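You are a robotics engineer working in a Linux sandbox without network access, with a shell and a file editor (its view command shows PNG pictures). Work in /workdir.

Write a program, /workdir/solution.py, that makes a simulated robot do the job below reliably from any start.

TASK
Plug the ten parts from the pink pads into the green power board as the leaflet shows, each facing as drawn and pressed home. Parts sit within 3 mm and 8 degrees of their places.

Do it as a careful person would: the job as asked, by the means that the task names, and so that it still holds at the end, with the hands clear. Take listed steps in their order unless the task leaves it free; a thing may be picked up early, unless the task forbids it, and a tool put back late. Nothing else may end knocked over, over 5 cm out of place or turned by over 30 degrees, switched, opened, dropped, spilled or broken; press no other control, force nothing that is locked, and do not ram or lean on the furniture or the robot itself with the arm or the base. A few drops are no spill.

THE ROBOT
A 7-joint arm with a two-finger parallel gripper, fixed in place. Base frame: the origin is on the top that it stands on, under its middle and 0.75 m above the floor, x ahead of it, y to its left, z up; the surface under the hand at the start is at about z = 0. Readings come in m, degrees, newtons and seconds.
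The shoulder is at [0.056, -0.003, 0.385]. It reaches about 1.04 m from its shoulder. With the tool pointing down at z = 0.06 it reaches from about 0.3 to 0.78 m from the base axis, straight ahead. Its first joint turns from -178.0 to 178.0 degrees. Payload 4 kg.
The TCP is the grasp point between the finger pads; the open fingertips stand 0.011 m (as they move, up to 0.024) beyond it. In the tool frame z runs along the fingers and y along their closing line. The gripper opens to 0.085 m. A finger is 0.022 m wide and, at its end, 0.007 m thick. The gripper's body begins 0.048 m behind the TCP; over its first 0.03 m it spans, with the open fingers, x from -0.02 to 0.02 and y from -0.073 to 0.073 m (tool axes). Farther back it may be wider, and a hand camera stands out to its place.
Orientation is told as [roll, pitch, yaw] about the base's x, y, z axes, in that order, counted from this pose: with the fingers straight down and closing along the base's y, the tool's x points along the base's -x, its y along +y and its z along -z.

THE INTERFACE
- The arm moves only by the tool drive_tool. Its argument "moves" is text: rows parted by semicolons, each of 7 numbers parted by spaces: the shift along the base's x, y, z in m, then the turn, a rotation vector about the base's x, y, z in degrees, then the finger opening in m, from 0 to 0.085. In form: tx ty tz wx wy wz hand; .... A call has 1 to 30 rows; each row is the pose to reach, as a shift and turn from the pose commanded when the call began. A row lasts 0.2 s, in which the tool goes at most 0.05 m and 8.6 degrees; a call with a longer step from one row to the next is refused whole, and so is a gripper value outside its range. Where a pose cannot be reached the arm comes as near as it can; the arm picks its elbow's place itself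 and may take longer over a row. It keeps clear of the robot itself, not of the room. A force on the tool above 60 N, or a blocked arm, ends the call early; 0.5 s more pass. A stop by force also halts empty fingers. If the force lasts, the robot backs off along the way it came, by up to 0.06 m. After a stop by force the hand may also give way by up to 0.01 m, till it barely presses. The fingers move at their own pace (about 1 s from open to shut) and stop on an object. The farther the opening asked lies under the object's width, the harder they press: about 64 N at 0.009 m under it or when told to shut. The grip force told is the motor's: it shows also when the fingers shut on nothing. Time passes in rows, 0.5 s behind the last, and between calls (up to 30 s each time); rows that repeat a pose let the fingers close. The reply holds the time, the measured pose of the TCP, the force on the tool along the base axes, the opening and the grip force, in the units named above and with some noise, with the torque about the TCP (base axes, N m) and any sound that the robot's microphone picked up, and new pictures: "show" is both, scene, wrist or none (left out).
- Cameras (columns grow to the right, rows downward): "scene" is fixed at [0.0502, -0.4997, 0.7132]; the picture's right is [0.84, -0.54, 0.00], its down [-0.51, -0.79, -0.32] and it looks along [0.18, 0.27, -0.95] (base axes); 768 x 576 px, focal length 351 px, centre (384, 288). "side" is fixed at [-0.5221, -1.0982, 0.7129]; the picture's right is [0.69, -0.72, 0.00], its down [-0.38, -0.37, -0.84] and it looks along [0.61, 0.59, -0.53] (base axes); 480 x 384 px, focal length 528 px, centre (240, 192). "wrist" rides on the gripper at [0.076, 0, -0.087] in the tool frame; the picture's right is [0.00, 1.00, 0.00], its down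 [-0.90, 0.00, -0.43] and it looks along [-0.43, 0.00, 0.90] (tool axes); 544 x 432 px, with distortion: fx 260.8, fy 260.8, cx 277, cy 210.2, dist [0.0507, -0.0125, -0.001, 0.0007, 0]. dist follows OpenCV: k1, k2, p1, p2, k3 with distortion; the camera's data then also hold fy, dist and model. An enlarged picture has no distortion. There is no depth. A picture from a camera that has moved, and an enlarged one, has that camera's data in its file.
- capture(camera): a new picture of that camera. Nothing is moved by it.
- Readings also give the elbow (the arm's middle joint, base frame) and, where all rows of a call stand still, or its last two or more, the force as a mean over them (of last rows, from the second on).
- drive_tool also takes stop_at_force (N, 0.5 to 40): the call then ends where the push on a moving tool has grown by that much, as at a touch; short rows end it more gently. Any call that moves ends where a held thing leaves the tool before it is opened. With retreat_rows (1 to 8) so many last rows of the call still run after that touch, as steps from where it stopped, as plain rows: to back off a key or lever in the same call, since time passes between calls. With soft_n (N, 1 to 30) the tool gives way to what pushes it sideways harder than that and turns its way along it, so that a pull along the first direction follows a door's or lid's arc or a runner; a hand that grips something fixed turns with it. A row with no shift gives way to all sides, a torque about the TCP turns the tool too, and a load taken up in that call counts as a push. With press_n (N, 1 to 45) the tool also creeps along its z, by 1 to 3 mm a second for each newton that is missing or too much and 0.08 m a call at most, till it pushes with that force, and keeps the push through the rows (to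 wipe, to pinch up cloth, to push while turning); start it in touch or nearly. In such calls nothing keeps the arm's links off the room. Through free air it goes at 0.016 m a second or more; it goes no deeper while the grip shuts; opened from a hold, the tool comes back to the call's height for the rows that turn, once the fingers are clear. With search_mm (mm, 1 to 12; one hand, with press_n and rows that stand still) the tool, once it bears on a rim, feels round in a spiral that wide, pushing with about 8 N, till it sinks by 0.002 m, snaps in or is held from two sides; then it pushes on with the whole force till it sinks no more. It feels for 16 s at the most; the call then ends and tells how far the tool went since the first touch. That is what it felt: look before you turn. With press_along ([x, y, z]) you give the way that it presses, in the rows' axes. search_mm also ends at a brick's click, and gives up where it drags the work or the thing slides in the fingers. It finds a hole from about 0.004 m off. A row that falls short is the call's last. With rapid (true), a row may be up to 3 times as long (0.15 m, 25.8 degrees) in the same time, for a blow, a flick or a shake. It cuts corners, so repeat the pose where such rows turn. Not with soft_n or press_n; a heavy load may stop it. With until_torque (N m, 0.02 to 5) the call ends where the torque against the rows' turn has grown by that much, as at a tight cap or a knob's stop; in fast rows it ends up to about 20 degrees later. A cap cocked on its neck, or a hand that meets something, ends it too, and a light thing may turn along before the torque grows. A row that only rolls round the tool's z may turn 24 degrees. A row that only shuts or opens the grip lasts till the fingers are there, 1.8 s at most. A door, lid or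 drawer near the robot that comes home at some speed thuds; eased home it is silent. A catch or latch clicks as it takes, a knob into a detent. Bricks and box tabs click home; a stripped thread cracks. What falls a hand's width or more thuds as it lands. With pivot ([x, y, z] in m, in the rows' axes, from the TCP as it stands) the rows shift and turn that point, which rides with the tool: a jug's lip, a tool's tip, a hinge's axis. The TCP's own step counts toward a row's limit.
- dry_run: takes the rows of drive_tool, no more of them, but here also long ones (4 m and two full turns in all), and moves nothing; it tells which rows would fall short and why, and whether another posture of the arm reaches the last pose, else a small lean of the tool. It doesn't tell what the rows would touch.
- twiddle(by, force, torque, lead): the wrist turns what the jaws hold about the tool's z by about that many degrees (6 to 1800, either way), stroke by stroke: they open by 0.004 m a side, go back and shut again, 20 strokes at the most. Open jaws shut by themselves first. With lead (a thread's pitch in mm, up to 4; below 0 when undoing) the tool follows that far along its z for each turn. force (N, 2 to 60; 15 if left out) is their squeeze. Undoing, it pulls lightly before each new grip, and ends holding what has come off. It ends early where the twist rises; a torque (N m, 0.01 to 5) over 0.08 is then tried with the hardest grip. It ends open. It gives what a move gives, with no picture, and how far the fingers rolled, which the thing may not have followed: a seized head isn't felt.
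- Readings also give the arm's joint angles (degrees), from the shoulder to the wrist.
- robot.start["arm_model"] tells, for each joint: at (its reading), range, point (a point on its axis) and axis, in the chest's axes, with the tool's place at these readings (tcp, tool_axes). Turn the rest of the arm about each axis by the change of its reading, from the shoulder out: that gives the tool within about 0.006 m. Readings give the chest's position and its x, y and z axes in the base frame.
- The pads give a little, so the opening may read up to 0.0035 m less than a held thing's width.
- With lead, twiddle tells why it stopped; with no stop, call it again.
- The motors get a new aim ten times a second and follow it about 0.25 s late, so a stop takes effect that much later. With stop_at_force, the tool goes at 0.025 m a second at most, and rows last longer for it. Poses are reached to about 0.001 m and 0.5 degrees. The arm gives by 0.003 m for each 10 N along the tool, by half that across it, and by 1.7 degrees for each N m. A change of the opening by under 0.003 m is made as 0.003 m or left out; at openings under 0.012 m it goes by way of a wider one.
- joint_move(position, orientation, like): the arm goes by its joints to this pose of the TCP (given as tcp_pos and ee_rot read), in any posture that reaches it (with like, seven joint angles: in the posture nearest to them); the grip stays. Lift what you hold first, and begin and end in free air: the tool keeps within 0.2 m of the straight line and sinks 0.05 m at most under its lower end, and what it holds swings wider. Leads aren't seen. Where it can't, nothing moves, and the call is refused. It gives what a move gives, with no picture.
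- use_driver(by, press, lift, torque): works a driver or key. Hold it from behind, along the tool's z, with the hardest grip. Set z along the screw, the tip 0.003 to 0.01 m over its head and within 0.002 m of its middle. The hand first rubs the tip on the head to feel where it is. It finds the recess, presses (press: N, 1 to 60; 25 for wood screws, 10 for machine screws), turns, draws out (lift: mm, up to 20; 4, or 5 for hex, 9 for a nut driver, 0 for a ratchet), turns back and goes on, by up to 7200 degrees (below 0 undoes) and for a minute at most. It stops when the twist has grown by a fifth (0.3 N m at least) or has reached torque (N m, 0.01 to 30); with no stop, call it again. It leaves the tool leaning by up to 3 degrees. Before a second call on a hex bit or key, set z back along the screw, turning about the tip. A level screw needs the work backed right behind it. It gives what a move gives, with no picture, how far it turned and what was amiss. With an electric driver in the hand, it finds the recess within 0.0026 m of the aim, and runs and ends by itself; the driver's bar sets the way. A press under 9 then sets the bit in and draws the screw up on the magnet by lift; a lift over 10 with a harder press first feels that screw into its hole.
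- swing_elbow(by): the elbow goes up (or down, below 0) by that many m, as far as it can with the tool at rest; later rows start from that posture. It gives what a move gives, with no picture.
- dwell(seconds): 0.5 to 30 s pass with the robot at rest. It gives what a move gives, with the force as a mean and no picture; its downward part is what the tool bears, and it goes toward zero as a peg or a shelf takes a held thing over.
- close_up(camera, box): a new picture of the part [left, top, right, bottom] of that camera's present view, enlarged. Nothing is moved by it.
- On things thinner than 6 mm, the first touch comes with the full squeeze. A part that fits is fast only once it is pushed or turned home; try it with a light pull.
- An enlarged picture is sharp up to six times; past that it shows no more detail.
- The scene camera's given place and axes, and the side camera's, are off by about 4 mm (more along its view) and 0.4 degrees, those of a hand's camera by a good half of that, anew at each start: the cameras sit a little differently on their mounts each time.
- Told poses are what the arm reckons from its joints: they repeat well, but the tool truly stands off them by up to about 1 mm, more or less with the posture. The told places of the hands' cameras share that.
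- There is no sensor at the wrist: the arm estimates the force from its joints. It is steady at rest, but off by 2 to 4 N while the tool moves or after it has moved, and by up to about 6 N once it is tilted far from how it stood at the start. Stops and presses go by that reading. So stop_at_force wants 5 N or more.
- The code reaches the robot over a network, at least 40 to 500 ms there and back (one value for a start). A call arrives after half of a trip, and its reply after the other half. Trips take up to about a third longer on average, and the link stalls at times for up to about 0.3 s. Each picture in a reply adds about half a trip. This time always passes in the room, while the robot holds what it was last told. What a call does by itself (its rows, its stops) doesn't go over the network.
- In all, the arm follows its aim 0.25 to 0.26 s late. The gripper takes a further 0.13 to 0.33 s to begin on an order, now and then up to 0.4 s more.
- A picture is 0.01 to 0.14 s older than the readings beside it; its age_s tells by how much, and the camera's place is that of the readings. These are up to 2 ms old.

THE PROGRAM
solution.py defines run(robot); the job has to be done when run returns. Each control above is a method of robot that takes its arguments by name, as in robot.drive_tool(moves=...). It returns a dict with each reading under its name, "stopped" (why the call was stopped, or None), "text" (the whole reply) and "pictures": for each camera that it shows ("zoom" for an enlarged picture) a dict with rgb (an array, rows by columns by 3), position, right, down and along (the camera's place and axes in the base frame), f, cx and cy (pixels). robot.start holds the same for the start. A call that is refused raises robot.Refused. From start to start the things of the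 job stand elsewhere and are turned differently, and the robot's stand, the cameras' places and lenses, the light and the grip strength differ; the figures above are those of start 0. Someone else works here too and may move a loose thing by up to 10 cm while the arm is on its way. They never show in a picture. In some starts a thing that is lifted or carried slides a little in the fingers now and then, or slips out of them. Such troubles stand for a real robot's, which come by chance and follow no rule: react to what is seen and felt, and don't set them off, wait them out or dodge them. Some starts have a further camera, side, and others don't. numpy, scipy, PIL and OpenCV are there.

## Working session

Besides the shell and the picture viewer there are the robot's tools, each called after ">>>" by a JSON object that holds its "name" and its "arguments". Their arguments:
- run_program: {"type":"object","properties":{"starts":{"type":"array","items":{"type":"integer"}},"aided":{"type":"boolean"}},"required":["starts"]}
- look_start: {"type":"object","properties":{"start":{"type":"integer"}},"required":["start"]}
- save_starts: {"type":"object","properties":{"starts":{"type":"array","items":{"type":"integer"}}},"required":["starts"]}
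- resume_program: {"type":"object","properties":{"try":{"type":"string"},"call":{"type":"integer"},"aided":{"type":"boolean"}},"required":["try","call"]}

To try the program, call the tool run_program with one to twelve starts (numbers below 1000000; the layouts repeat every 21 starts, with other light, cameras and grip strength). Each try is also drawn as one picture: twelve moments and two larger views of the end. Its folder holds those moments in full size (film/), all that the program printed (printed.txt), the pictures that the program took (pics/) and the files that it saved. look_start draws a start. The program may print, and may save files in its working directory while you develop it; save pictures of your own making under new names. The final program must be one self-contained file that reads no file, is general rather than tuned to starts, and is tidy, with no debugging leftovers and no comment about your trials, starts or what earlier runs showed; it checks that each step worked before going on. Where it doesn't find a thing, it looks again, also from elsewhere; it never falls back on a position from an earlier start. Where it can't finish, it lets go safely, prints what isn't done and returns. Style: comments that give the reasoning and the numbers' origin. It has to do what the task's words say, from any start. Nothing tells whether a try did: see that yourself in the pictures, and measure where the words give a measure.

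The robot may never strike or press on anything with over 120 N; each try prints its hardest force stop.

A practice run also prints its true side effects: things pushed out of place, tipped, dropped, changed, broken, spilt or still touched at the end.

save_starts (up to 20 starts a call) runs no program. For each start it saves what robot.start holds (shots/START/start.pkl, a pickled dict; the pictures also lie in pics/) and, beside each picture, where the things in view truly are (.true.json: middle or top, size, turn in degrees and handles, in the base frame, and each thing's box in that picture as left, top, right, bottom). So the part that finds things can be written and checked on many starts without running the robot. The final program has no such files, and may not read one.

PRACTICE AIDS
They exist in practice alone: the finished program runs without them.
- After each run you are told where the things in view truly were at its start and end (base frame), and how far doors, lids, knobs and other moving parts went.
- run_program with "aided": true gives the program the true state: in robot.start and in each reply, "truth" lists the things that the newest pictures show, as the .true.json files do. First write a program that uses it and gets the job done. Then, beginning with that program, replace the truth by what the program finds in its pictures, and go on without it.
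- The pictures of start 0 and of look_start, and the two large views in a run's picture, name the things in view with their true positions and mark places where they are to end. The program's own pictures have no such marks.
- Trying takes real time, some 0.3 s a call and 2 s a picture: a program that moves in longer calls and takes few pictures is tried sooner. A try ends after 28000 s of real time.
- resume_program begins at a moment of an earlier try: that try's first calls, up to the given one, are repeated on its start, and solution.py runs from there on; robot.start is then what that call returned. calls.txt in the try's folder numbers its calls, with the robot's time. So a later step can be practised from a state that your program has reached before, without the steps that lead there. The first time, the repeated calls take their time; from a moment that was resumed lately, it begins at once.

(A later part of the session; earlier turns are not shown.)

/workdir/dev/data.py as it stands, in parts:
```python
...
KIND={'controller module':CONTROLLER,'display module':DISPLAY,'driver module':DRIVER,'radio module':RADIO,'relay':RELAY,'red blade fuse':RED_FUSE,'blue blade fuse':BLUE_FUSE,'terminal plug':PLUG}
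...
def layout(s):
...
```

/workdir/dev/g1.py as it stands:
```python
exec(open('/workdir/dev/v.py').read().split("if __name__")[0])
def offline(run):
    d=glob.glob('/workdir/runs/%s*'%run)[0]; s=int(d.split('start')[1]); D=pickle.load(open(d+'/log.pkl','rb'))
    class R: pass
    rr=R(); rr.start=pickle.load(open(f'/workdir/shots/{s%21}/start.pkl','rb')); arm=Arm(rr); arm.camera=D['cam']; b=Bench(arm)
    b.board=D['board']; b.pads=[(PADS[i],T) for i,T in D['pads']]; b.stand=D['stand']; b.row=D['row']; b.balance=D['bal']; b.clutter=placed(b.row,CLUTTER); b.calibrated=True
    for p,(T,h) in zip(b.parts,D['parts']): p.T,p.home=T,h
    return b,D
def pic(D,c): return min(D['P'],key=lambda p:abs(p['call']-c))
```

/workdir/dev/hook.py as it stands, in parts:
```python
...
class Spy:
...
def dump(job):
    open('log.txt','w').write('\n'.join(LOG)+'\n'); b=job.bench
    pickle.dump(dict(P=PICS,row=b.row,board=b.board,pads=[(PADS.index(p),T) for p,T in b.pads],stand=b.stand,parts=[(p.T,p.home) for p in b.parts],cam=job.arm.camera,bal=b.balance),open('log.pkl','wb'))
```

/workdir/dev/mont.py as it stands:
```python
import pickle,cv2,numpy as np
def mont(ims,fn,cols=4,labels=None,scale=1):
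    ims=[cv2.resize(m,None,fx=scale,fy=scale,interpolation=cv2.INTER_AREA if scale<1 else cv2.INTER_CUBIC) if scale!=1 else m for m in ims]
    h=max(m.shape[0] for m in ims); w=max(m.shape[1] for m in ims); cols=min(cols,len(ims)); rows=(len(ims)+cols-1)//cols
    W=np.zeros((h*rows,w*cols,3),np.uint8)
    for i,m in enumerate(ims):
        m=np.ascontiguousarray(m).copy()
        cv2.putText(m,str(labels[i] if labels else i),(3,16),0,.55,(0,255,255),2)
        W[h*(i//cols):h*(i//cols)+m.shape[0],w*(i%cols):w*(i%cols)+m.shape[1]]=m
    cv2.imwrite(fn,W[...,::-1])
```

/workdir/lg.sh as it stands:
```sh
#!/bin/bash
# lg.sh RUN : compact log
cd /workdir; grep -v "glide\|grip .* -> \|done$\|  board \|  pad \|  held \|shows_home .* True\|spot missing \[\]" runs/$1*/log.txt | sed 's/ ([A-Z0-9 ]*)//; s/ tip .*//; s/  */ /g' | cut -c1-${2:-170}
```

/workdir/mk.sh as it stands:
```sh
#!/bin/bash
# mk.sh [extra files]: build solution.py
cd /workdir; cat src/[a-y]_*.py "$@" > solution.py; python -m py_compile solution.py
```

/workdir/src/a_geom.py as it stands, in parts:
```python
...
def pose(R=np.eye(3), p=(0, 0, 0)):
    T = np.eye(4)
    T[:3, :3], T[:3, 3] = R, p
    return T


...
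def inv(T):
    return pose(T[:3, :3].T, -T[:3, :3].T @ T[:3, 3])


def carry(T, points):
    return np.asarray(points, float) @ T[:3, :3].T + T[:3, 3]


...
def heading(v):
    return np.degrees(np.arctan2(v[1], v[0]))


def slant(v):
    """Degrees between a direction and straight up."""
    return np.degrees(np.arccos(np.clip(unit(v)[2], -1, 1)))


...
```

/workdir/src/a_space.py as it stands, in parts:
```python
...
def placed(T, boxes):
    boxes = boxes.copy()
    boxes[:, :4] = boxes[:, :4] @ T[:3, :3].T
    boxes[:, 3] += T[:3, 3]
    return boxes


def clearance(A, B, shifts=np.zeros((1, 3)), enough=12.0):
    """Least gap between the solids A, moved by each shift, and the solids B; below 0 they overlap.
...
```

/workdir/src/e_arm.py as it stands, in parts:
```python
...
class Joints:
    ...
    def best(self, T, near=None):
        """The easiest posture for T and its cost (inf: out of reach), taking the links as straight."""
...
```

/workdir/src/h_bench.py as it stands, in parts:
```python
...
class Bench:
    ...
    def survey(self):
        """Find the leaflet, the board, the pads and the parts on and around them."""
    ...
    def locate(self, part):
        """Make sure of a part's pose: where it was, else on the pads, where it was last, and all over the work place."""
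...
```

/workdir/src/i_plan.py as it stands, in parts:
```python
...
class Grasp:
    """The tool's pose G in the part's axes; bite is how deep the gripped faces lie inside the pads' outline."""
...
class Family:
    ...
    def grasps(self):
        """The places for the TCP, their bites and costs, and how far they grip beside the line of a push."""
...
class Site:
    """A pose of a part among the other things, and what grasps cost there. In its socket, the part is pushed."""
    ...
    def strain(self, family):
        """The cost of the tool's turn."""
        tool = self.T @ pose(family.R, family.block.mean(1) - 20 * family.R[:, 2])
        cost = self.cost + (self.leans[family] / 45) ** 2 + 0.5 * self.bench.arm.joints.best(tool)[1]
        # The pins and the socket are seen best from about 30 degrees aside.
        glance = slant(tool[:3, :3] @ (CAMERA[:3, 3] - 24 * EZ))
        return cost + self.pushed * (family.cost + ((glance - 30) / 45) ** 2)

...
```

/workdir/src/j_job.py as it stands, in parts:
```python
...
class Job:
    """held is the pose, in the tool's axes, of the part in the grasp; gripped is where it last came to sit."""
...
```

View /workdir/pics/m1.png

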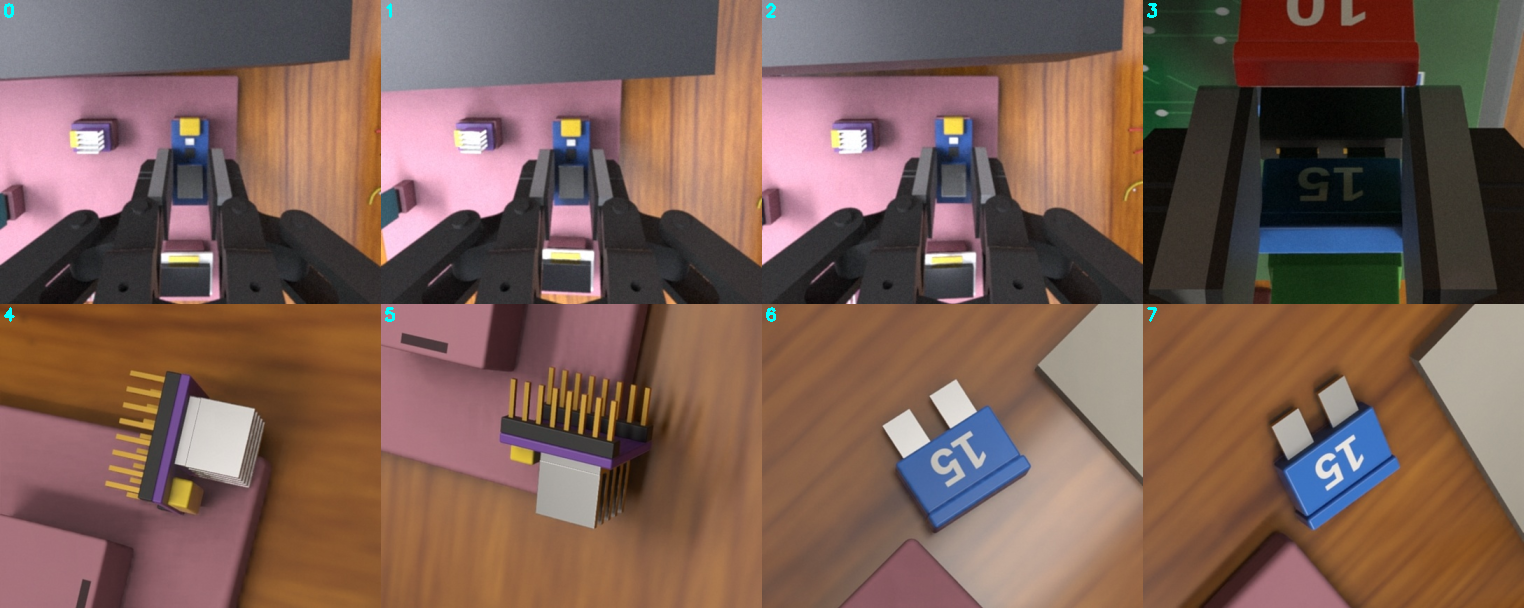

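```bash
cd /workdir && sed -n 1,60p runs/039_start105/log.txt | cut -c1-200; ls runs/039_start105 runs/039_start112; cat dev/data.py dev/lib.py
```

```text
[21] board [26.1,-424.9,22.0] -93.8
[32] spot missing []
[38] inspect controller (MCU) True 0.98/0.78 [82.3,-174.4,17.5]
[39]   pad 0.68 [-0.6,-0.4,-0.1]
[39] PLAN controller (MCU) at [82.3,-174.4,17.5] tilt0 TWO>0 w18.0 bite3.0 ax1 lean 15/15 camup tip [0.3,0.0,3.1]
[40]    grip 24.0 -> 23.9 0N F [0.3,-2.4,-1.9]
[44]    glide z61.9 aim61.8 xy [0.2,0.1] F [1.0,-1.0,-1.0] gap23.9  
[45]    glide z43.6 aim43.8 xy [0.2,-0.0] F [1.0,-2.0,-0.0] gap23.9  
[46]    grip 9.0 -> 17.9 46N F [0.9,-2.3,-0.3]
[49] STUCK
[52] STUCK
[55] STUCK
[58] STUCK
[63] draw_out done
[63] pick done
[68]   held [-0.1,0.1,-0.2] [0.1,0.6,-0.2] 0.73 grip 17.9 46N
[70]    glide z46.5 aim46.3 xy [0.1,-0.2] F [1.0,-1.0,-0.0] gap17.9  
[71]    glide z38.5 aim34.3 xy [0.2,0.0] F [1.0,-0.0,1.0] gap17.9  stopped in r
[72]    grip 24.0 -> 23.9 0N F [1.4,-0.7,-0.1]
[74] put_down done
[79] inspect controller (MCU) True 0.91/0.71 [-3.8,-589.3,11.8]
[80]   pad 0.60 [0.4,-0.3,-0.4]
[80] PLAN controller (MCU) at [-3.8,-589.3,11.8] tilt0 dir w45.7 bite6.0 ax0 lean 0/0 camdn tip [-0.8,-0.0,-1.9]
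[81]    grip 51.7 -> 52.1 0N F [1.1,-1.0,-1.5]
[84]    glide z49.1 aim49.5 xy [-0.1,-0.3] F [3.0,-1.0,-0.0] gap52.1  
[85]    glide z49.0 aim49.5 xy [0.1,-0.3] F [3.0,-1.0,-1.0] gap52.1  
[86]    glide z49.9 aim49.5 xy [-0.1,0.4] F [4.0,-1.0,-1.0] gap52.1  
[87]    glide z50.0 aim49.5 xy [-0.1,0.4] F [2.0,-0.0,-1.0] gap52.1  
[88]    glide z49.6 aim49.5 xy [-0.4,0.3] F [2.0,-0.0,-0.0] gap52.1  
[89]    glide z49.5 aim49.5 xy [0.2,0.2] F [3.0,-1.0,-1.0] gap52.1  
[90]    glide z31.4 aim31.5 xy [-0.0,-0.1] F [2.0,0.0,0.0] gap52.1  
[91]    grip 36.7 -> 45.6 64N F [1.6,0.7,-0.8]
[93] draw_out done
[93] pick done
[94]   held [0.1,-0.0,0.1] [0.1,0.6,-0.1] 0.65 grip 45.6 63N
[99]   board [0.0,0.0,0.0] 0.49
[100]   held [0.1,-0.0,0.0] [0.0,0.4,-0.2] 0.72 grip 45.2 63N
[102]   board [-0.0,-0.1,-0.4] 0.49
[103]   held [0.1,-0.0,0.1] [0.1,0.4,-0.2] 0.64 grip 45.2 63N
[104]    glide z57.7 aim58.1 xy [-0.1,-0.5] F [2.0,0.0,-1.0] gap45.2  
[105]    glide z57.8 aim58.1 xy [-0.1,-0.2] F [2.0,0.0,-2.0] gap45.2  
[106]    glide z57.7 aim58.1 xy [0.1,0.1] F [0.0,-1.0,-1.0] gap45.2  
[112]   PUSH controller (MCU) (-0.3,0.0)5.9@1 5.0@5 3.6@8 2.6@11 (0.5,0.1)0.2@11 SNAP
[113]    grip 51.7 -> 52.1 0N F [2.0,-0.6,-1.1]
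[115] insert done
[116]   board [0.5,-0.4,0.2] 0.49
[117]   shows_home controller (MCU) True 0.70 [0.1,-0.1,-0.0,0.1,-0.2,-0.0]
[122] inspect display (DISPLAY) True 0.93/0.80 [75.2,-247.6,17.0]
[123]   pad 0.63 [-0.1,-0.3,0.2]
[123] PLAN display (DISPLAY) at [75.2,-247.6,17.0] tilt1 dir w34.0 bite6.2 ax0 lean 11/10 camup tip [0.0,0.8,-1.5]
[124]    grip 40.0 -> 39.9 0N F [4.0,0.5,-0.9]
[128]    glide z55.9 aim56.3 xy [-0.2,0.1] F [3.0,0.0,0.0] gap39.9 SNAP 
[129]    glide z38.6 aim38.3 xy [-0.1,0.2] F [2.0,-0.0,0.0] gap39.9 SNAP 
[130]    glide z38.2 aim38.3 xy [-0.0,0.1] F [2.0,-1.0,0.0] gap39.9 SNAP 
[131]    grip 25.0 -> 33.8 64N F [2.1,-0.7,-0.8]
[136] draw_out done
[136] pick done
[137]   held [-0.1,0.0,0.0] [-0.3,0.0,0.2] 0.62 grip 33.8 64N
[140]   board [-0.0,-0.0,0.3] 0.52
[141]   held [-0.1,0.0,0.0] [0.1,-0.2,0.2] 0.62 grip 33.8 64N
runs/039_start105:
calls.txt
film
film.png
log.pkl
log.txt
pics
printed.txt
solution.py

runs/039_start112:
calls.txt
film
film.png
log.pkl
log.txt
pics
printed.txt
solution.py
exec(open('/workdir/dev/lib.py').read())
KIND={'controller module':CONTROLLER,'display module':DISPLAY,'driver module':DRIVER,'radio module':RADIO,'relay':RELAY,'red blade fuse':RED_FUSE,'blue blade fuse':BLUE_FUSE,'terminal plug':PLUG}
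RUNS={1:'012',3:'012',2:'013',4:'013',7:'013',8:'013',16:'013',17:'013'}
def load(s):
    L,tr,sc=pickle.load(open(f'/workdir/runs/{RUNS[s]}_start{s}/log.pkl','rb'))
    b=[x for x in tr if x['name']=='power board'][0]; T=pose(turn(EZ,b['yaw']),np.r_[np.array(b['centre'][:2])*1e3,22]); G=[]
    for l in L[:4]:
        v=View(l['z'],l['T0']@CAMERA); Tk,q=fit(BOARD,T,[v],(6,4,2.5,1.2,.6)); G.append((inv(v.T)@Tk,v.T))
    def res(x):
        X=nudged(np.eye(4),x[:6]); B=nudged(T,np.r_[x[6:8],0,0,0,x[8]])
        return np.r_[np.ravel([difference(g[1]@X@g[0],B)/([.3]*3+[.003]*3) for g in G]),x[:6]/([2.5]*3+[.004]*3)]
    o=least_squares(res,np.zeros(9)); cam=CAMERA@nudged(np.eye(4),o.x[:6]); B=nudged(T,np.r_[o.x[6:8],0,0,0,o.x[8]])
    groups={}
    for l in L: groups.setdefault((l['tag'][0],tuple(l['tag'][1])),[]).append(View(l['z'],l['T0']@cam))
    px=[]
    for (n,c),V in groups.items():
        if n=='pad':
            for v in V:
                P=np.array(c)+np.dstack([*np.meshgrid(np.arange(-45,45,3.),np.arange(-45,45,3.)),np.full((30,30),-4.)]); px.append(sample(v.rgb,v.project(P)).reshape(-1,3))
    pink=np.median(np.concatenate(px),0)
    return groups,tr,np.array(PINK)/pink,B,o
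def layout(s):
    seen={}
    for k in (s%21,s%21+21):
      for c in ['scene','wrist','side']:
        f=f'/workdir/shots/{k}/pics/000_{c}.true.json'
        if os.path.exists(f):
          for x in json.load(open(f))['things']:
            if 'size' in x: seen.setdefault((x['name'],tuple(np.round(x['centre'],2))),x)
    return list(seen.values())
def padpose(s,name):
    x=[x for x in layout(s) if x['name']==name]
    return pose(turn(EZ,x[0]['yaw']),np.r_[np.array(x[0]['centre'][:2])*1e3,0]) if x else None
import pickle,glob,json,sys,os,time
for _f in sorted(glob.glob('/workdir/src/[a-y]_*.py')): exec(compile(open(_f).read(),_f,'exec'))
exec(open('/workdir/dev/mont.py').read())
np.set_printoptions(precision=2,suppress=True,linewidth=170)
def draw(view,shape,T,others=(),img=None,blur=.2):
    im=view.rgb.copy() if img is None else img
    m=Matches(shape,T,view,.6,others)
    if not len(m.points): return im
    g,w,met=m.gaps(T,blur)
    for p,k in zip(m.pixels,met):
        cv2.circle(im,(int(p[0]*16+.5),int(p[1]*16+.5)),18,(0,255,255) if k>.4 else (255,60,0),-1,cv2.LINE_AA,4)
    return im
def crop(im,view,T,shape,half=170):
    c=view.project(carry(T,shape.middle)).astype(int); im=cv2.copyMakeBorder(im,600,600,600,600,0); c=np.clip(c,-300,800)+600
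    return im[c[1]-half:c[1]+half,c[0]-half:c[0]+half]
def calibrate(make,P,groups,free,reaches=(1.5,1,.6,.5,.4),pri=.02,verbose=True,pitch=1.):
    """groups: list of dict(T=object pose, views=[View], others=..). Each view gets own small pose offset."""
    P=dict(P)
    for reach in reaches:
        S=Shape(make(P),pitch); dS=[]
        for k in free:
            for e in (1e-3,-1e-3):
                Q=dict(P); Q[k]+=e; s=Shape(make(Q),pitch)
                if len(s.core)==len(S.core): break
            dS.append((s,e))
        n=len(free); nv=sum(len(g['views']) for g in groups); N=n+6*len(groups)+6*nv
        ms=[];iv=0
        for gi,g in enumerate(groups):
            g.setdefault('d',[np.zeros(6) for v in g['views']])
            for vi,v in enumerate(g['views']):
                T=nudged(g['T'],g['d'][vi]); m=Matches(S,T,v,reach,g.get('others',lambda v:())(v)); eye=carry(inv(T),v.T[:3,3])
                D=np.stack([(s.edges(eye)[0][m.index]-m.points)/e for s,e in dS],2) if n else np.zeros((len(m.points),3,0))
                ms.append((gi,vi,iv,m,D)); iv+=1
        for blur in reach*np.array([.5,.4,.3,.25,.2]):
            H=np.eye(N)*1e-3; b=np.zeros(N); H[:n,:n]+=np.eye(n)*pri*100
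            for gi,vi,iv,m,D in ms:
                g=groups[gi]; T=nudged(g['T'],g['d'][vi])
                i1=n+6*gi; i2=n+6*len(groups)+6*iv
                W=1/np.array(g.get('sd',[.4]*3+[.002]*3))**2
                H[i2:i2+6,i2:i2+6]+=np.diag(W); b[i2:i2+6]-=W*g['d'][vi]
                if not len(m.points): continue
                gap,w,_=m.gaps(T,blur); J=m.slopes(T); Jp=np.einsum('ni,nik->nk',J[:,:3]@T[:3,:3],D)
                idx=np.r_[np.arange(n),i1+np.arange(6),i2+np.arange(6)]; JJ=np.c_[Jp,J,J]
                H[np.ix_(idx,idx)]+=JJ.T*w@JJ/.04; b[idx]+=JJ.T@(w*gap)/.04
            x=np.linalg.solve(H,b)
            for i,k in enumerate(free): P[k]+=x[i]
            for gi,g in enumerate(groups): g['T']=nudged(g['T'],x[n+6*gi:n+6*gi+6])
            for gi,vi,iv,m,D in ms:
                groups[gi]['d'][vi]=groups[gi]['d'][vi]+x[n+6*len(groups)+6*iv:][:6]; m.points=m.points+D@x[:n]
    sd=np.sqrt(np.diag(np.linalg.inv(H)))[:n]
    if verbose: print(' '.join('%s=%.2f(%d)'%(k,P[k],s*100) for k,s in zip(free,sd)))
    return P
```

```bash
cd /workdir && python tab.py 7 2>/dev/null | cut -c1-160 | head -40; cat tab.py
```

```text
== start 7 [0.5042, -0.0045, 0.3184] [0.0, -0.1, 0.0] ['scene', 'wrist', 'side'] [ 0.2208 -0.6495  0.7129] 334.2
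  power board          [0.337, -0.287, 0.016] [0.216, 0.138, 0.031] -48.0 0 [0.0, 0.031] []
  controller module    [0.197, -0.06, 0.018] [0.046, 0.018, 0.014] -45.0 0 [0.011, 0.025] []
  display module       [0.249, -0.143, 0.015] [0.034, 0.028, 0.014] -138.0 6 [0.005, 0.024] []
  driver module        [0.153, -0.092, 0.022] [0.02, 0.016, 0.021] 45.0 0 [0.011, 0.032] []
  driver module        [0.284, -0.111, 0.014] [0.02, 0.016, 0.021] 46.0 101 [0.004, 0.023] []
  radio module         [0.144, -0.16, 0.03] [0.02, 0.005, 0.038] -45.0 3 [0.011, 0.05] []
  relay                [0.534, -0.342, 0.011] [0.022, 0.015, 0.032] 94.0 99 [0.0, 0.023] []
  relay                [0.553, -0.419, 0.025] [0.022, 0.015, 0.032] 45.0 0 [0.009, 0.041] []
  red blade fuse       [0.515, -0.457, 0.02] [0.019, 0.005, 0.019] -45.0 0 [0.011, 0.03] []
  blue blade fuse      [0.612, -0.428, 0.002] [0.019, 0.005, 0.019] -57.0 87 [-0.001, 0.005] []
  terminal plug        [0.424, -0.455, 0.013] [0.021, 0.013, 0.022] 164.0 90 [0.006, 0.019] []
import json,sys,glob,pickle
import numpy as np
for s in map(int,sys.argv[1:]):
    st=pickle.load(open(f'shots/{s}/start.pkl','rb'))
    print('== start',s,st['tcp_pos'],st['ee_rot'],list(st['pictures']), st['pictures']['scene']['position'], st['pictures']['scene']['f'])
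    seen={}
    for c in ['scene','wrist','side']:
        try: t=json.load(open(f'shots/{s}/pics/000_{c}.true.json'))
        except: continue
        for x in t['things']:
            if 'size' in x: seen[(x['name'],tuple(x['centre']))]=x
    for k,x in seen.items():
        if any(w in k[0] for w in ['module','relay','fuse','plug','power','leaf','pad']):
            print('  %-20s'%x['name'],x['centre'],x['size'],x['yaw'],x['tilt'],x['foot_top_z'], [k for k in x if k not in ('name','centre','size','yaw','tilt','foot_top_z','box')])
```

```bash
cd /workdir && ./lg.sh 039_start112 150 | head -70; cat dev/p4.py dev/res.py dev/ex16.py dev/ex15h.py
```

```text
[21] board [336.7,-287.1,22.0] -47.5
[39] inspect controller True 0.98/0.83 [197.7,-60.7,16.9]
[40] PLAN controller at [197.7,-60.7,16.9] tilt1 dir w45.7 bite6.2 ax0 lean 29/30 camup
[83] PUSH controller (-0.2,-0.3)5.9@1 4.3@3 3.3@7 2.4@10 (0.1,-0.2)-0.4@9 SNAP
[93] inspect display True 0.71/0.84 [249.0,-143.2,13.6]
[94] PLAN display at [249.0,-143.2,13.6] tilt7 dir w34.0 bite6.0 ax0 lean 26/20 camup
[124] PUSH display (0.2,-0.2)6.2@2 5.2@5 4.7@10 2.9@12 (0.1,-0.2)0.1@11 SNAP
[136] inspect driver True 0.73/0.80 [152.8,-91.9,17.3]
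[137] PLAN driver at [152.8,-91.9,17.3] tilt0 dir w11.0 bite6.3 ax0 lean 25/25 camup
[156] !! travel Slipped the part slipped out of the fingers
[156] !! insert Slipped the part slipped out of the fingers
[156] recovered
[173] board [337.1,-287.2,22.0] -47.6
[184] spot missing ['driver']
[189] inspect driver True 0.93/0.81 [281.2,-107.4,14.8]
[192] recovered
[209] board [337.2,-287.7,22.0] -47.6
[220] spot missing ['driver']
[225] inspect driver True 0.81/0.77 [281.2,-107.3,14.5]
[228] recovered
[244] board [337.1,-287.1,22.0] -47.5
[255] spot missing ['driver']
[260] inspect driver True 0.95/0.80 [281.2,-107.5,15.0]
[263] recovered
[279] board [337.0,-287.0,22.0] -47.6
[290] spot missing ['driver']
[295] inspect driver True 0.85/0.82 [281.2,-107.6,14.8]
[298] recovered
[314] board [336.9,-287.2,22.0] -47.6
[325] spot missing ['driver']
[330] inspect driver True 1.01/0.78 [281.1,-107.4,14.9]
[333] recovered
[350] board [337.0,-287.2,22.0] -47.6
[361] spot missing ['driver']
[366] inspect driver True 1.20/0.79 [281.1,-107.6,14.7]
[369] recovered
[385] board [337.1,-287.0,22.0] -47.6
[396] spot missing ['driver']
[401] inspect driver True 0.37/0.73 [280.9,-107.8,14.2]
[404] recovered
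[420] board [336.8,-286.9,22.0] -47.6
[431] spot missing ['driver']
[436] inspect driver True 0.79/0.77 [281.1,-107.5,14.6]
[439] recovered
[456] board [337.1,-287.0,22.0] -47.6
[467] spot missing ['driver']
[472] inspect driver True 1.05/0.79 [281.3,-107.7,14.6]
[475] recovered
[491] board [336.9,-287.1,22.0] -47.6
[502] spot missing ['driver']
[507] inspect driver True 0.56/0.74 [281.3,-107.5,15.0]
[510] recovered
[527] board [336.8,-287.1,22.0] -47.6
[538] spot missing ['driver']
[543] inspect driver True 0.46/0.80 [281.3,-107.8,15.0]
[546] recovered
[563] board [336.8,-287.1,22.0] -47.6
[574] spot missing ['driver']
[579] inspect driver True 0.90/0.78 [281.3,-107.6,14.8]
[582] recovered
[598] board [337.1,-287.1,22.0] -47.6
[609] spot missing ['driver']
[614] inspect driver True 0.95/0.78 [281.1,-107.5,14.6]
[617] recovered
[634] board [337.1,-287.0,22.0] -47.6
[645] spot missing ['driver']
[650] inspect driver True 0.92/0.79 [281.3,-107.4,14.7]
[653] recovered
[669] board [336.9,-287.3,22.0] -47.6
[680] spot missing ['driver']
exec(open('/workdir/dev/p2.py').read().split("if __name__")[0])
import collections
b,D,V=initial('038_start1'); b.spot(V); T0=[p.T for p in b.parts]; rng=np.random.default_rng(0)
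relax=int(sys.argv[1])
if relax:
    MARGIN=.2
    def gi(self,G,width,bite):
        self.G, self.width, self.bite, self.opening = G, width, bite, width + 4
        self.closing = max(width - 9, 0); self.solids = np.concatenate([hand(width)[:6], hand(self.opening)])
    Grasp.__init__=gi
for i,p in enumerate(b.parts):
    if i in(3,6,8): continue
    for k,q in enumerate(b.parts): q.home=k<i; q.T=T0[k]
    p.T=None; things=b.things(); res=collections.defaultdict(list); R=resting_poses(p.kind)
    for n in range(70):
        rest=R[rng.integers(len(R))]
        while 1:
            c=carry(b.row,(rng.uniform(-280,280),rng.uniform(-75,75),0))
            for z in (0,6,22):
                T=pose(turn(EZ,rng.uniform(0,360)),c+z*EZ)@rest; g=clearance(placed(shift(.3*EZ)@T,p.kind.solids),things)[0]
                if -1.5<g<.5 and clearance(placed(shift(2*EZ)@T,p.kind.solids),things)[0]>0: break
            else: continue
            break
        st=Site(b,p,T)
        if relax:
            st.things=st.things.copy(); n_sh=len(np.concatenate([PLATFORM,b.stand]+[k.solids for k,_ in b.placed_parts(p)])); st.things[1:1+n_sh,4]-=1.2
        res[z].append(any(len(f.grasps[0]) and np.isfinite(st.crowding(f)).any() and np.isfinite(st.strain(f)) for f in sorted(st.leans,key=st.leans.get)))
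    print('%-9s'%p.kind.name[:9],{z:'%d/%d'%(len(v)-sum(v),len(v)) for z,v in sorted(res.items())},flush=True)
def resumed(robot,s,opening):
    st=pickle.load(open(f'/workdir/shots/{s}/start.pkl','rb'))
    class R: pass
    rr=R(); rr.start=st; arm=Arm(rr); arm.robot=robot; arm.note(robot.start); arm.aim=arm.T; arm.opening=opening
    return arm
def resumed_job(robot,run,opening):
    s=int(run.split('start')[1]); D=pickle.load(open(f'/workdir/runs/{run}/log.pkl','rb'))
    job=Job.__new__(Job); job.arm=arm=resumed(Spy(robot),s%21,opening); arm.camera=D['cam']; job.bench=b=Bench(arm); job.part=job.grasp=job.held=None
    b.board=D['board']; b.pads=[(PADS[i],T) for i,T in D['pads']]; b.stand=D['stand']; b.row=D['row']; b.balance=D['bal']; b.clutter=placed(b.row,CLUTTER); b.calibrated=True
    for p,(T,h) in zip(b.parts,D['parts']): p.T,p.home=T,h
    PB[0]=b.board
    return job
def held_job(robot,run,call,index,opening):
    job=resumed_job(robot,run,opening); b=job.bench; D=pickle.load(open(f'/workdir/runs/{run}/log.pkl','rb'))
    p=job.part=b.parts[index]
    for q in b.parts[index:]: q.home=False; q.T=None
    v=[v for v in D['P'] if v['tag']=='held' and v['call']<=call][-1]; job.held=inv(v['tool'])@v['items'][0][1]; job.grasp=Grasp(v['G'],opening+9,5)
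    b.board=PB[0]=[v for v in D['P'] if v['tag']=='board' and v['call']<=call][-1]['items'][0][1]
    return job

def run(robot):
    job=again(robot); arm,b=job.arm,job.bench
    try:
        arm.glide(shift(-2.4*EZ)@arm.aim,1.2); F0=arm.force.copy(); x0=arm.T[:3,3].copy(); print(r(F0),'tool z',r(arm.T[:3,2],2))
        for k in range(12):
            d=(arm.force-F0)*[1,1,0]/5
            arm.glide(shift(d-2.4*EZ)@arm.aim,1.2)
            print('h%.1f lag%.0fN F%s aim%s xy%s'%(job.height(),2.5*(arm.T[2,3]-arm.aim[2,3]),r(arm.force-F0),r((arm.aim[:3,3]-x0)[:2]),r((arm.T[:3,3]-x0)[:2])),'SNAP'*arm.snapped)
            if arm.snapped or arm.stopped or arm.force[2]>48: break
        print(seen(job))
    except Exception: print(traceback.format_exc()[-600:])


def over_socket(job,index,only=None):
    arm,b=job.arm,job.bench; p=job.part=b.parts[index]; b.locate(p)
    if only is not None:
        p.kind.holds=[h for h in p.kind.holds if h[0]==only]; families.cache_clear()
    g,goal,direct=plan(b,p); g.closing=0; facing=inv(b.board@p.socket.home)@goal; job.pick(g); L=p.kind.plug_length
    tool=lambda h=0.: shift(h*EZ)@b.board@p.socket.home@facing@inv(job.held)
    job.watch_part(); job.hover(tool()); job.watch_board(); job.watch_part(); arm.glide(tool(L+8),6); job.watch_board(); job.watch_part()
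    arm.glide(tool(L+1.8),2.4); arm.settle(tool(L+1.8),point=carry(job.held,-L*EZ))
    return tool
def seen(job):
    arm,b,p=job.arm,job.bench,job.part; T=arm.T@job.held if job.held is not None else p.T
    v=arm.look(T[:3,3],45); oth=job.in_view()[:1]+[(BOARD,b.board)]
    S,sh=max((_fit(p.kind.shape,shift(dz*EZ)@T,[v],(1.5,1,.6),(shift(dz*EZ)@T,trust((.15,.15,2),1.5)),oth) for dz in(0,1.5,3)),key=lambda o:o[1])
    keep('x',[(p.kind.name,S)]); return '%.1f(%.2f)'%(b.off_home(p,S)[0][2],sh)
def step(job,dz,look=True):
    arm=job.arm; arm.glide(shift(dz*EZ)@arm.aim,1.2)
    f=np.array(arm.robot.dwell(seconds=.5)['force'])
    print(CALLS[0],'h%.1f lag%.0fN F%s gap%.1f %dN'%(job.height(),2.5*(arm.T[2,3]-arm.aim[2,3]),r(f,0),arm.gap,arm.squeeze),seen(job) if look else '','SNAP'*arm.snapped)
def again(robot):
    job=resumed_job(robot,'040_start105',0); b=job.bench; job.part=b.parts[8]
    job.held,G,w,b.board,job.arm.aim=pickle.load(open('/workdir/dev/st105.pkl','rb')); job.gripped=job.held; job.grasp=Grasp(G,w,6); job.grasp.closing=0
    return job
```

View /workdir/shots/7/pics/000_scene.png

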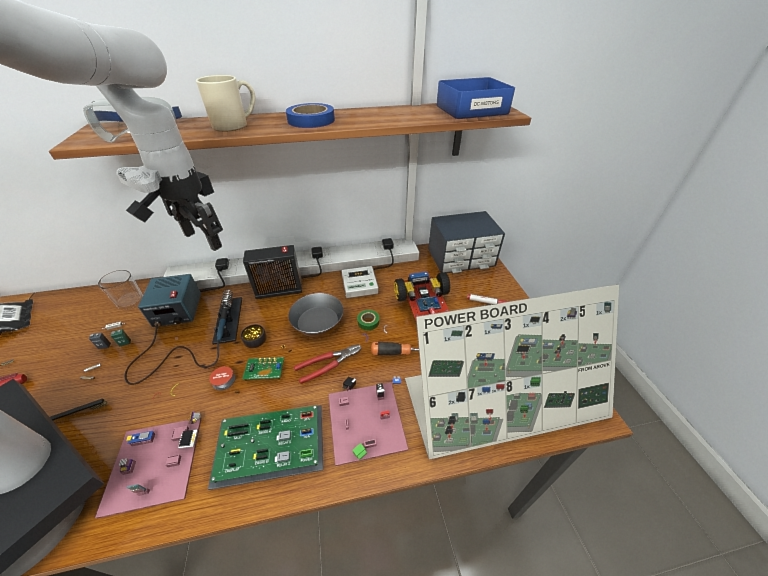

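```bash
cd /workdir && cat > dev/p5.py <<'E'
exec(open('/workdir/dev/p2.py').read().split("if __name__")[0])
b,D=offline('039_start112')
def why(p):
    st=Site(b,p,p.T); n=[0,0,0,0]; best=[]
    for f in st.leans:
        if not len(f.grasps[0]): continue
        n[0]+=1
        places=f.grasps[0]; T=p.T
        there,shifts=placed(T@pose(f.R),Grasp(None,f.width,0).solids),places@T[:3,:3].T
        g1=clearance(there,st.things,shifts,3); g2=clearance(there[12:],b.clutter,shifts,3)
        gs=clearance(there,b.stand,shifts,30)
        best.append((np.minimum(g1,g2).max(),g1.max(),g2.max(),gs.max(),st.leans[f],f.axis,st.strain(f)))
    best.sort(reverse=True)
    for x in best[:8]: print(np.array(x))
print(b.row[:3,3],heading(b.row[:3,0]),b.stand)
for i,c in((3,189),(7,882)):
    p=b.parts[i]; p.T=pic(D,c)['items'][0][1]; p.home=False
    if i==3: b.parts[2].T=None
    print(p.name,p.T[:3,3],'row',carry(inv(b.row),p.T[:3,3])); why(p)
E
python dev/p5.py
```

```text
[ 336. -273.    0.] -45.567266409857936 [[[  -0.7     0.72    0.  ]
  [  -0.72   -0.7     0.  ]
  [   0.      0.      1.  ]
  [ 708.   -657.    135.  ]
  [ 214.    107.5   135.  ]]]
driver (DRIVE B) [ 281.23 -107.44   14.77] row [-156.56   76.79   14.77]
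[ 3.    3.    3.   30.   61.07  0.    2.03]
[ 3.    3.    3.   30.   56.07  0.    1.73]
[ 3.    3.    3.   30.   56.07  0.    1.73]
[ 3.    3.    3.   30.   51.07  0.    1.29]
[ 3.    3.    3.   30.   51.07  0.    1.45]
[ 3.    3.    3.   30.   51.07  0.    1.44]
[ 3.    3.    3.   30.   48.93  0.     inf]
[ 3.    3.    3.   30.   48.93  0.     inf]
blue fuse (15 A) [ 614.2  -425.4     1.79] row [303.58  91.97   1.79]
[-1.23 -1.23  3.   17.99 25.29  2.    0.32]
[-1.61 -1.61  3.   18.12 30.24  2.    0.45]
[-1.77 -1.77 -0.09 18.41 35.2   2.    0.61]
[-1.78 -1.48 -1.78 16.56 40.17  2.    0.8 ]
[-3.77 -3.77  3.    9.49 20.36  2.    0.2 ]
[-6.03 -1.7  -5.96 18.99 45.15  2.    1.02]
[-7.3  -7.3   1.93  4.29 35.2   2.    0.61]
[-8.2  -8.2   3.   -0.64 15.48  2.    0.12]
```

```bash
cd /workdir && cat > dev/p6.py <<'E'
exec(open('/workdir/dev/data.py').read())
for s in range(21):
    L=layout(s); o=[]
    for x in L:
        n=x['name']
        if n in KIND and abs(x['tilt'])>12 or 'leaf' in n or 'pad' in n or n=='power board':
            o.append('%s(%d,%d,%d y%d t%d)'%(n.split()[0][:4]+('P' if 'pad' in n else ''),*(np.array(x['centre'])*1e3),x['yaw'],x['tilt']))
    print(s,' '.join(o))
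print({x['name'] for s in range(21) for x in layout(s)})
E
python dev/p6.py
```

```text
0 powe(26,-425,16 y-94 t0) blue(125,-659,8 y47 t106) term(27,-630,13 y-9 t90)
1 powe(340,-269,16 y-45 t0) disp(288,-119,12 y-156 t41) driv(209,-186,14 y-94 t101) rela(581,-383,10 y32 t90) blue(416,-370,2 y54 t87) term(470,-532,10 y1 t90) moduP(184,-120,11 y-45 t0) relaP(488,-424,9 y-45 t0)
2 powe(42,-427,16 y-92 t0) rela(43,-567,13 y135 t102) blue(108,-579,8 y-1 t87) term(4,-733,9 y124 t81) relaP(57,-646,9 y-91 t0) moduP(44,-217,11 y-92 t0)
3 powe(57,-430,16 y-99 t0) disp(121,-279,10 y94 t15) rela(32,-578,14 y-12 t90) blue(129,-685,7 y47 t103) term(-9,-684,13 y105 t90) relaP(45,-645,9 y-90 t0) moduP(43,-212,11 y-96 t0)
4 powe(18,-434,16 y-89 t0) rela(126,-731,12 y-29 t106) blue(-26,-710,8 y68 t87) term(35,-616,13 y-97 t90) relaP(44,-642,9 y-91 t0) moduP(14,-208,11 y-86 t0)
5 powe(70,-418,16 y-91 t0) rela(-1,-660,14 y-131 t90) blue(65,-700,8 y73 t87) term(10,-564,13 y86 t90) relaP(53,-626,9 y-90 t0) moduP(45,-205,11 y-93 t0)
6 powe(50,-430,16 y-90 t0) disp(119,-264,10 y-106 t15) rela(37,-571,14 y-5 t90) blue(150,-714,2 y-74 t87) term(37,-732,7 y179 t90) relaP(45,-645,9 y-90 t0)
7 powe(337,-287,16 y-48 t0) driv(284,-111,14 y46 t101) rela(534,-342,11 y94 t99) blue(612,-428,2 y-57 t87) term(424,-455,13 y164 t90) moduP(184,-120,11 y-45 t0)
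8 powe(28,-424,16 y-96 t0) driv(36,-265,14 y-44 t101) rela(20,-577,14 y20 t90) blue(21,-610,8 y173 t87) term(27,-688,13 y-45 t90) moduP(63,-202,11 y-91 t0)
9 powe(66,-431,16 y-92 t0) disp(113,-275,12 y127 t45) rela(68,-601,14 y0 t90) blue(105,-572,8 y24 t87) term(-14,-597,13 y144 t90)
10 powe(67,-421,16 y-84 t0) rela(21,-647,14 y147 t90) blue(-31,-682,7 y-92 t118) term(34,-567,13 y-167 t90)
11 powe(62,-439,16 y-94 t0) rela(121,-601,14 y-99 t90) blue(-24,-661,8 y1 t87) term(-2,-696,13 y40 t90) relaP(45,-645,9 y-90 t0) moduP(37,-205,11 y-97 t0)
12 powe(64,-420,16 y-86 t0) rela(-18,-577,14 y73 t90) blue(26,-686,8 y-155 t87) term(96,-558,8 y161 t97) relaP(56,-646,9 y-89 t0) moduP(27,-209,11 y-85 t0)
13 powe(62,-433,16 y-86 t0) rela(129,-640,13 y142 t100) blue(3,-723,7 y-3 t118) term(129,-727,8 y8 t98) moduP(32,-221,11 y-85 t0) relaP(45,-645,9 y-90 t0)
14 powe(43,-432,16 y-94 t0) rela(126,-631,14 y-69 t90) blue(121,-720,8 y-4 t126) term(58,-721,11 y24 t109)
15 powe(50,-430,16 y-90 t0) disp(117,-259,10 y-48 t15) rela(74,-560,10 y175 t98) blue(-20,-667,8 y149 t87) term(35,-729,10 y90 t90)
16 powe(32,-463,16 y-7 t0) rela(86,-733,11 y115 t84) blue(130,-647,6 y-2 t86) term(19,-634,13 y27 t90) relaP(45,-645,9 y-90 t0) moduP(23,-238,11 y-86 t0)
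17 powe(43,-429,16 y-94 t0) disp(80,-288,12 y137 t32) rela(141,-594,8 y-176 t90) blue(-22,-568,7 y102 t92) term(138,-637,7 y26 t90) moduP(33,-207,11 y-99 t0) relaP(45,-645,9 y-90 t0)
18 powe(32,-408,16 y-177 t0) rela(70,-557,9 y-179 t97) blue(3,-673,8 y-50 t87) term(9,-707,13 y169 t90) relaP(64,-642,9 y-92 t0) moduP(47,-221,11 y-92 t0)
19 powe(33,-420,16 y-93 t0) rela(31,-642,14 y-103 t90) blue(2,-578,8 y93 t87) term(136,-656,10 y1 t90)
20 powe(37,-422,16 y-93 t0) rela(41,-576,14 y127 t90) blue(119,-706,8 y89 t87) term(77,-565,13 y46 t90)
{'brass tip cleaner', 'soldering iron', 'fume extractor', 'soldering iron stand', 'steel parts dish', 'radio module', 'display module', 'controller module', 'relay pad', 'relay', 'solder reel', 'blue blade fuse', 'lamp circuit board', 'driver module', 'red blade fuse', 'pin header offcut', 'power board', 'terminal plug', 'module pad', 'pliers'}
```

```bash
cd /workdir && cat > dev/r2.py <<'E'
def run(robot):
    t=time.time(); job=Job(Spy(robot)); b=job.bench
    try:
        b.survey()
        for p in b.parts:
            if p.T is None or slant(p.T[:3,2])>8 or p.T[2,3]<15:
                try: b.locate(p)
                except Mishap as e: print(e)
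    except Exception: print(traceback.format_exc()[-300:])
    dump(job); print(''.join('?' if p.T is None else 'L' if slant(p.T[:3,2])>8 else '.' for p in b.parts),round(time.time()-t))
E
./mk.sh dev/hook.py dev/r2.py
```

```text
(no output)
```

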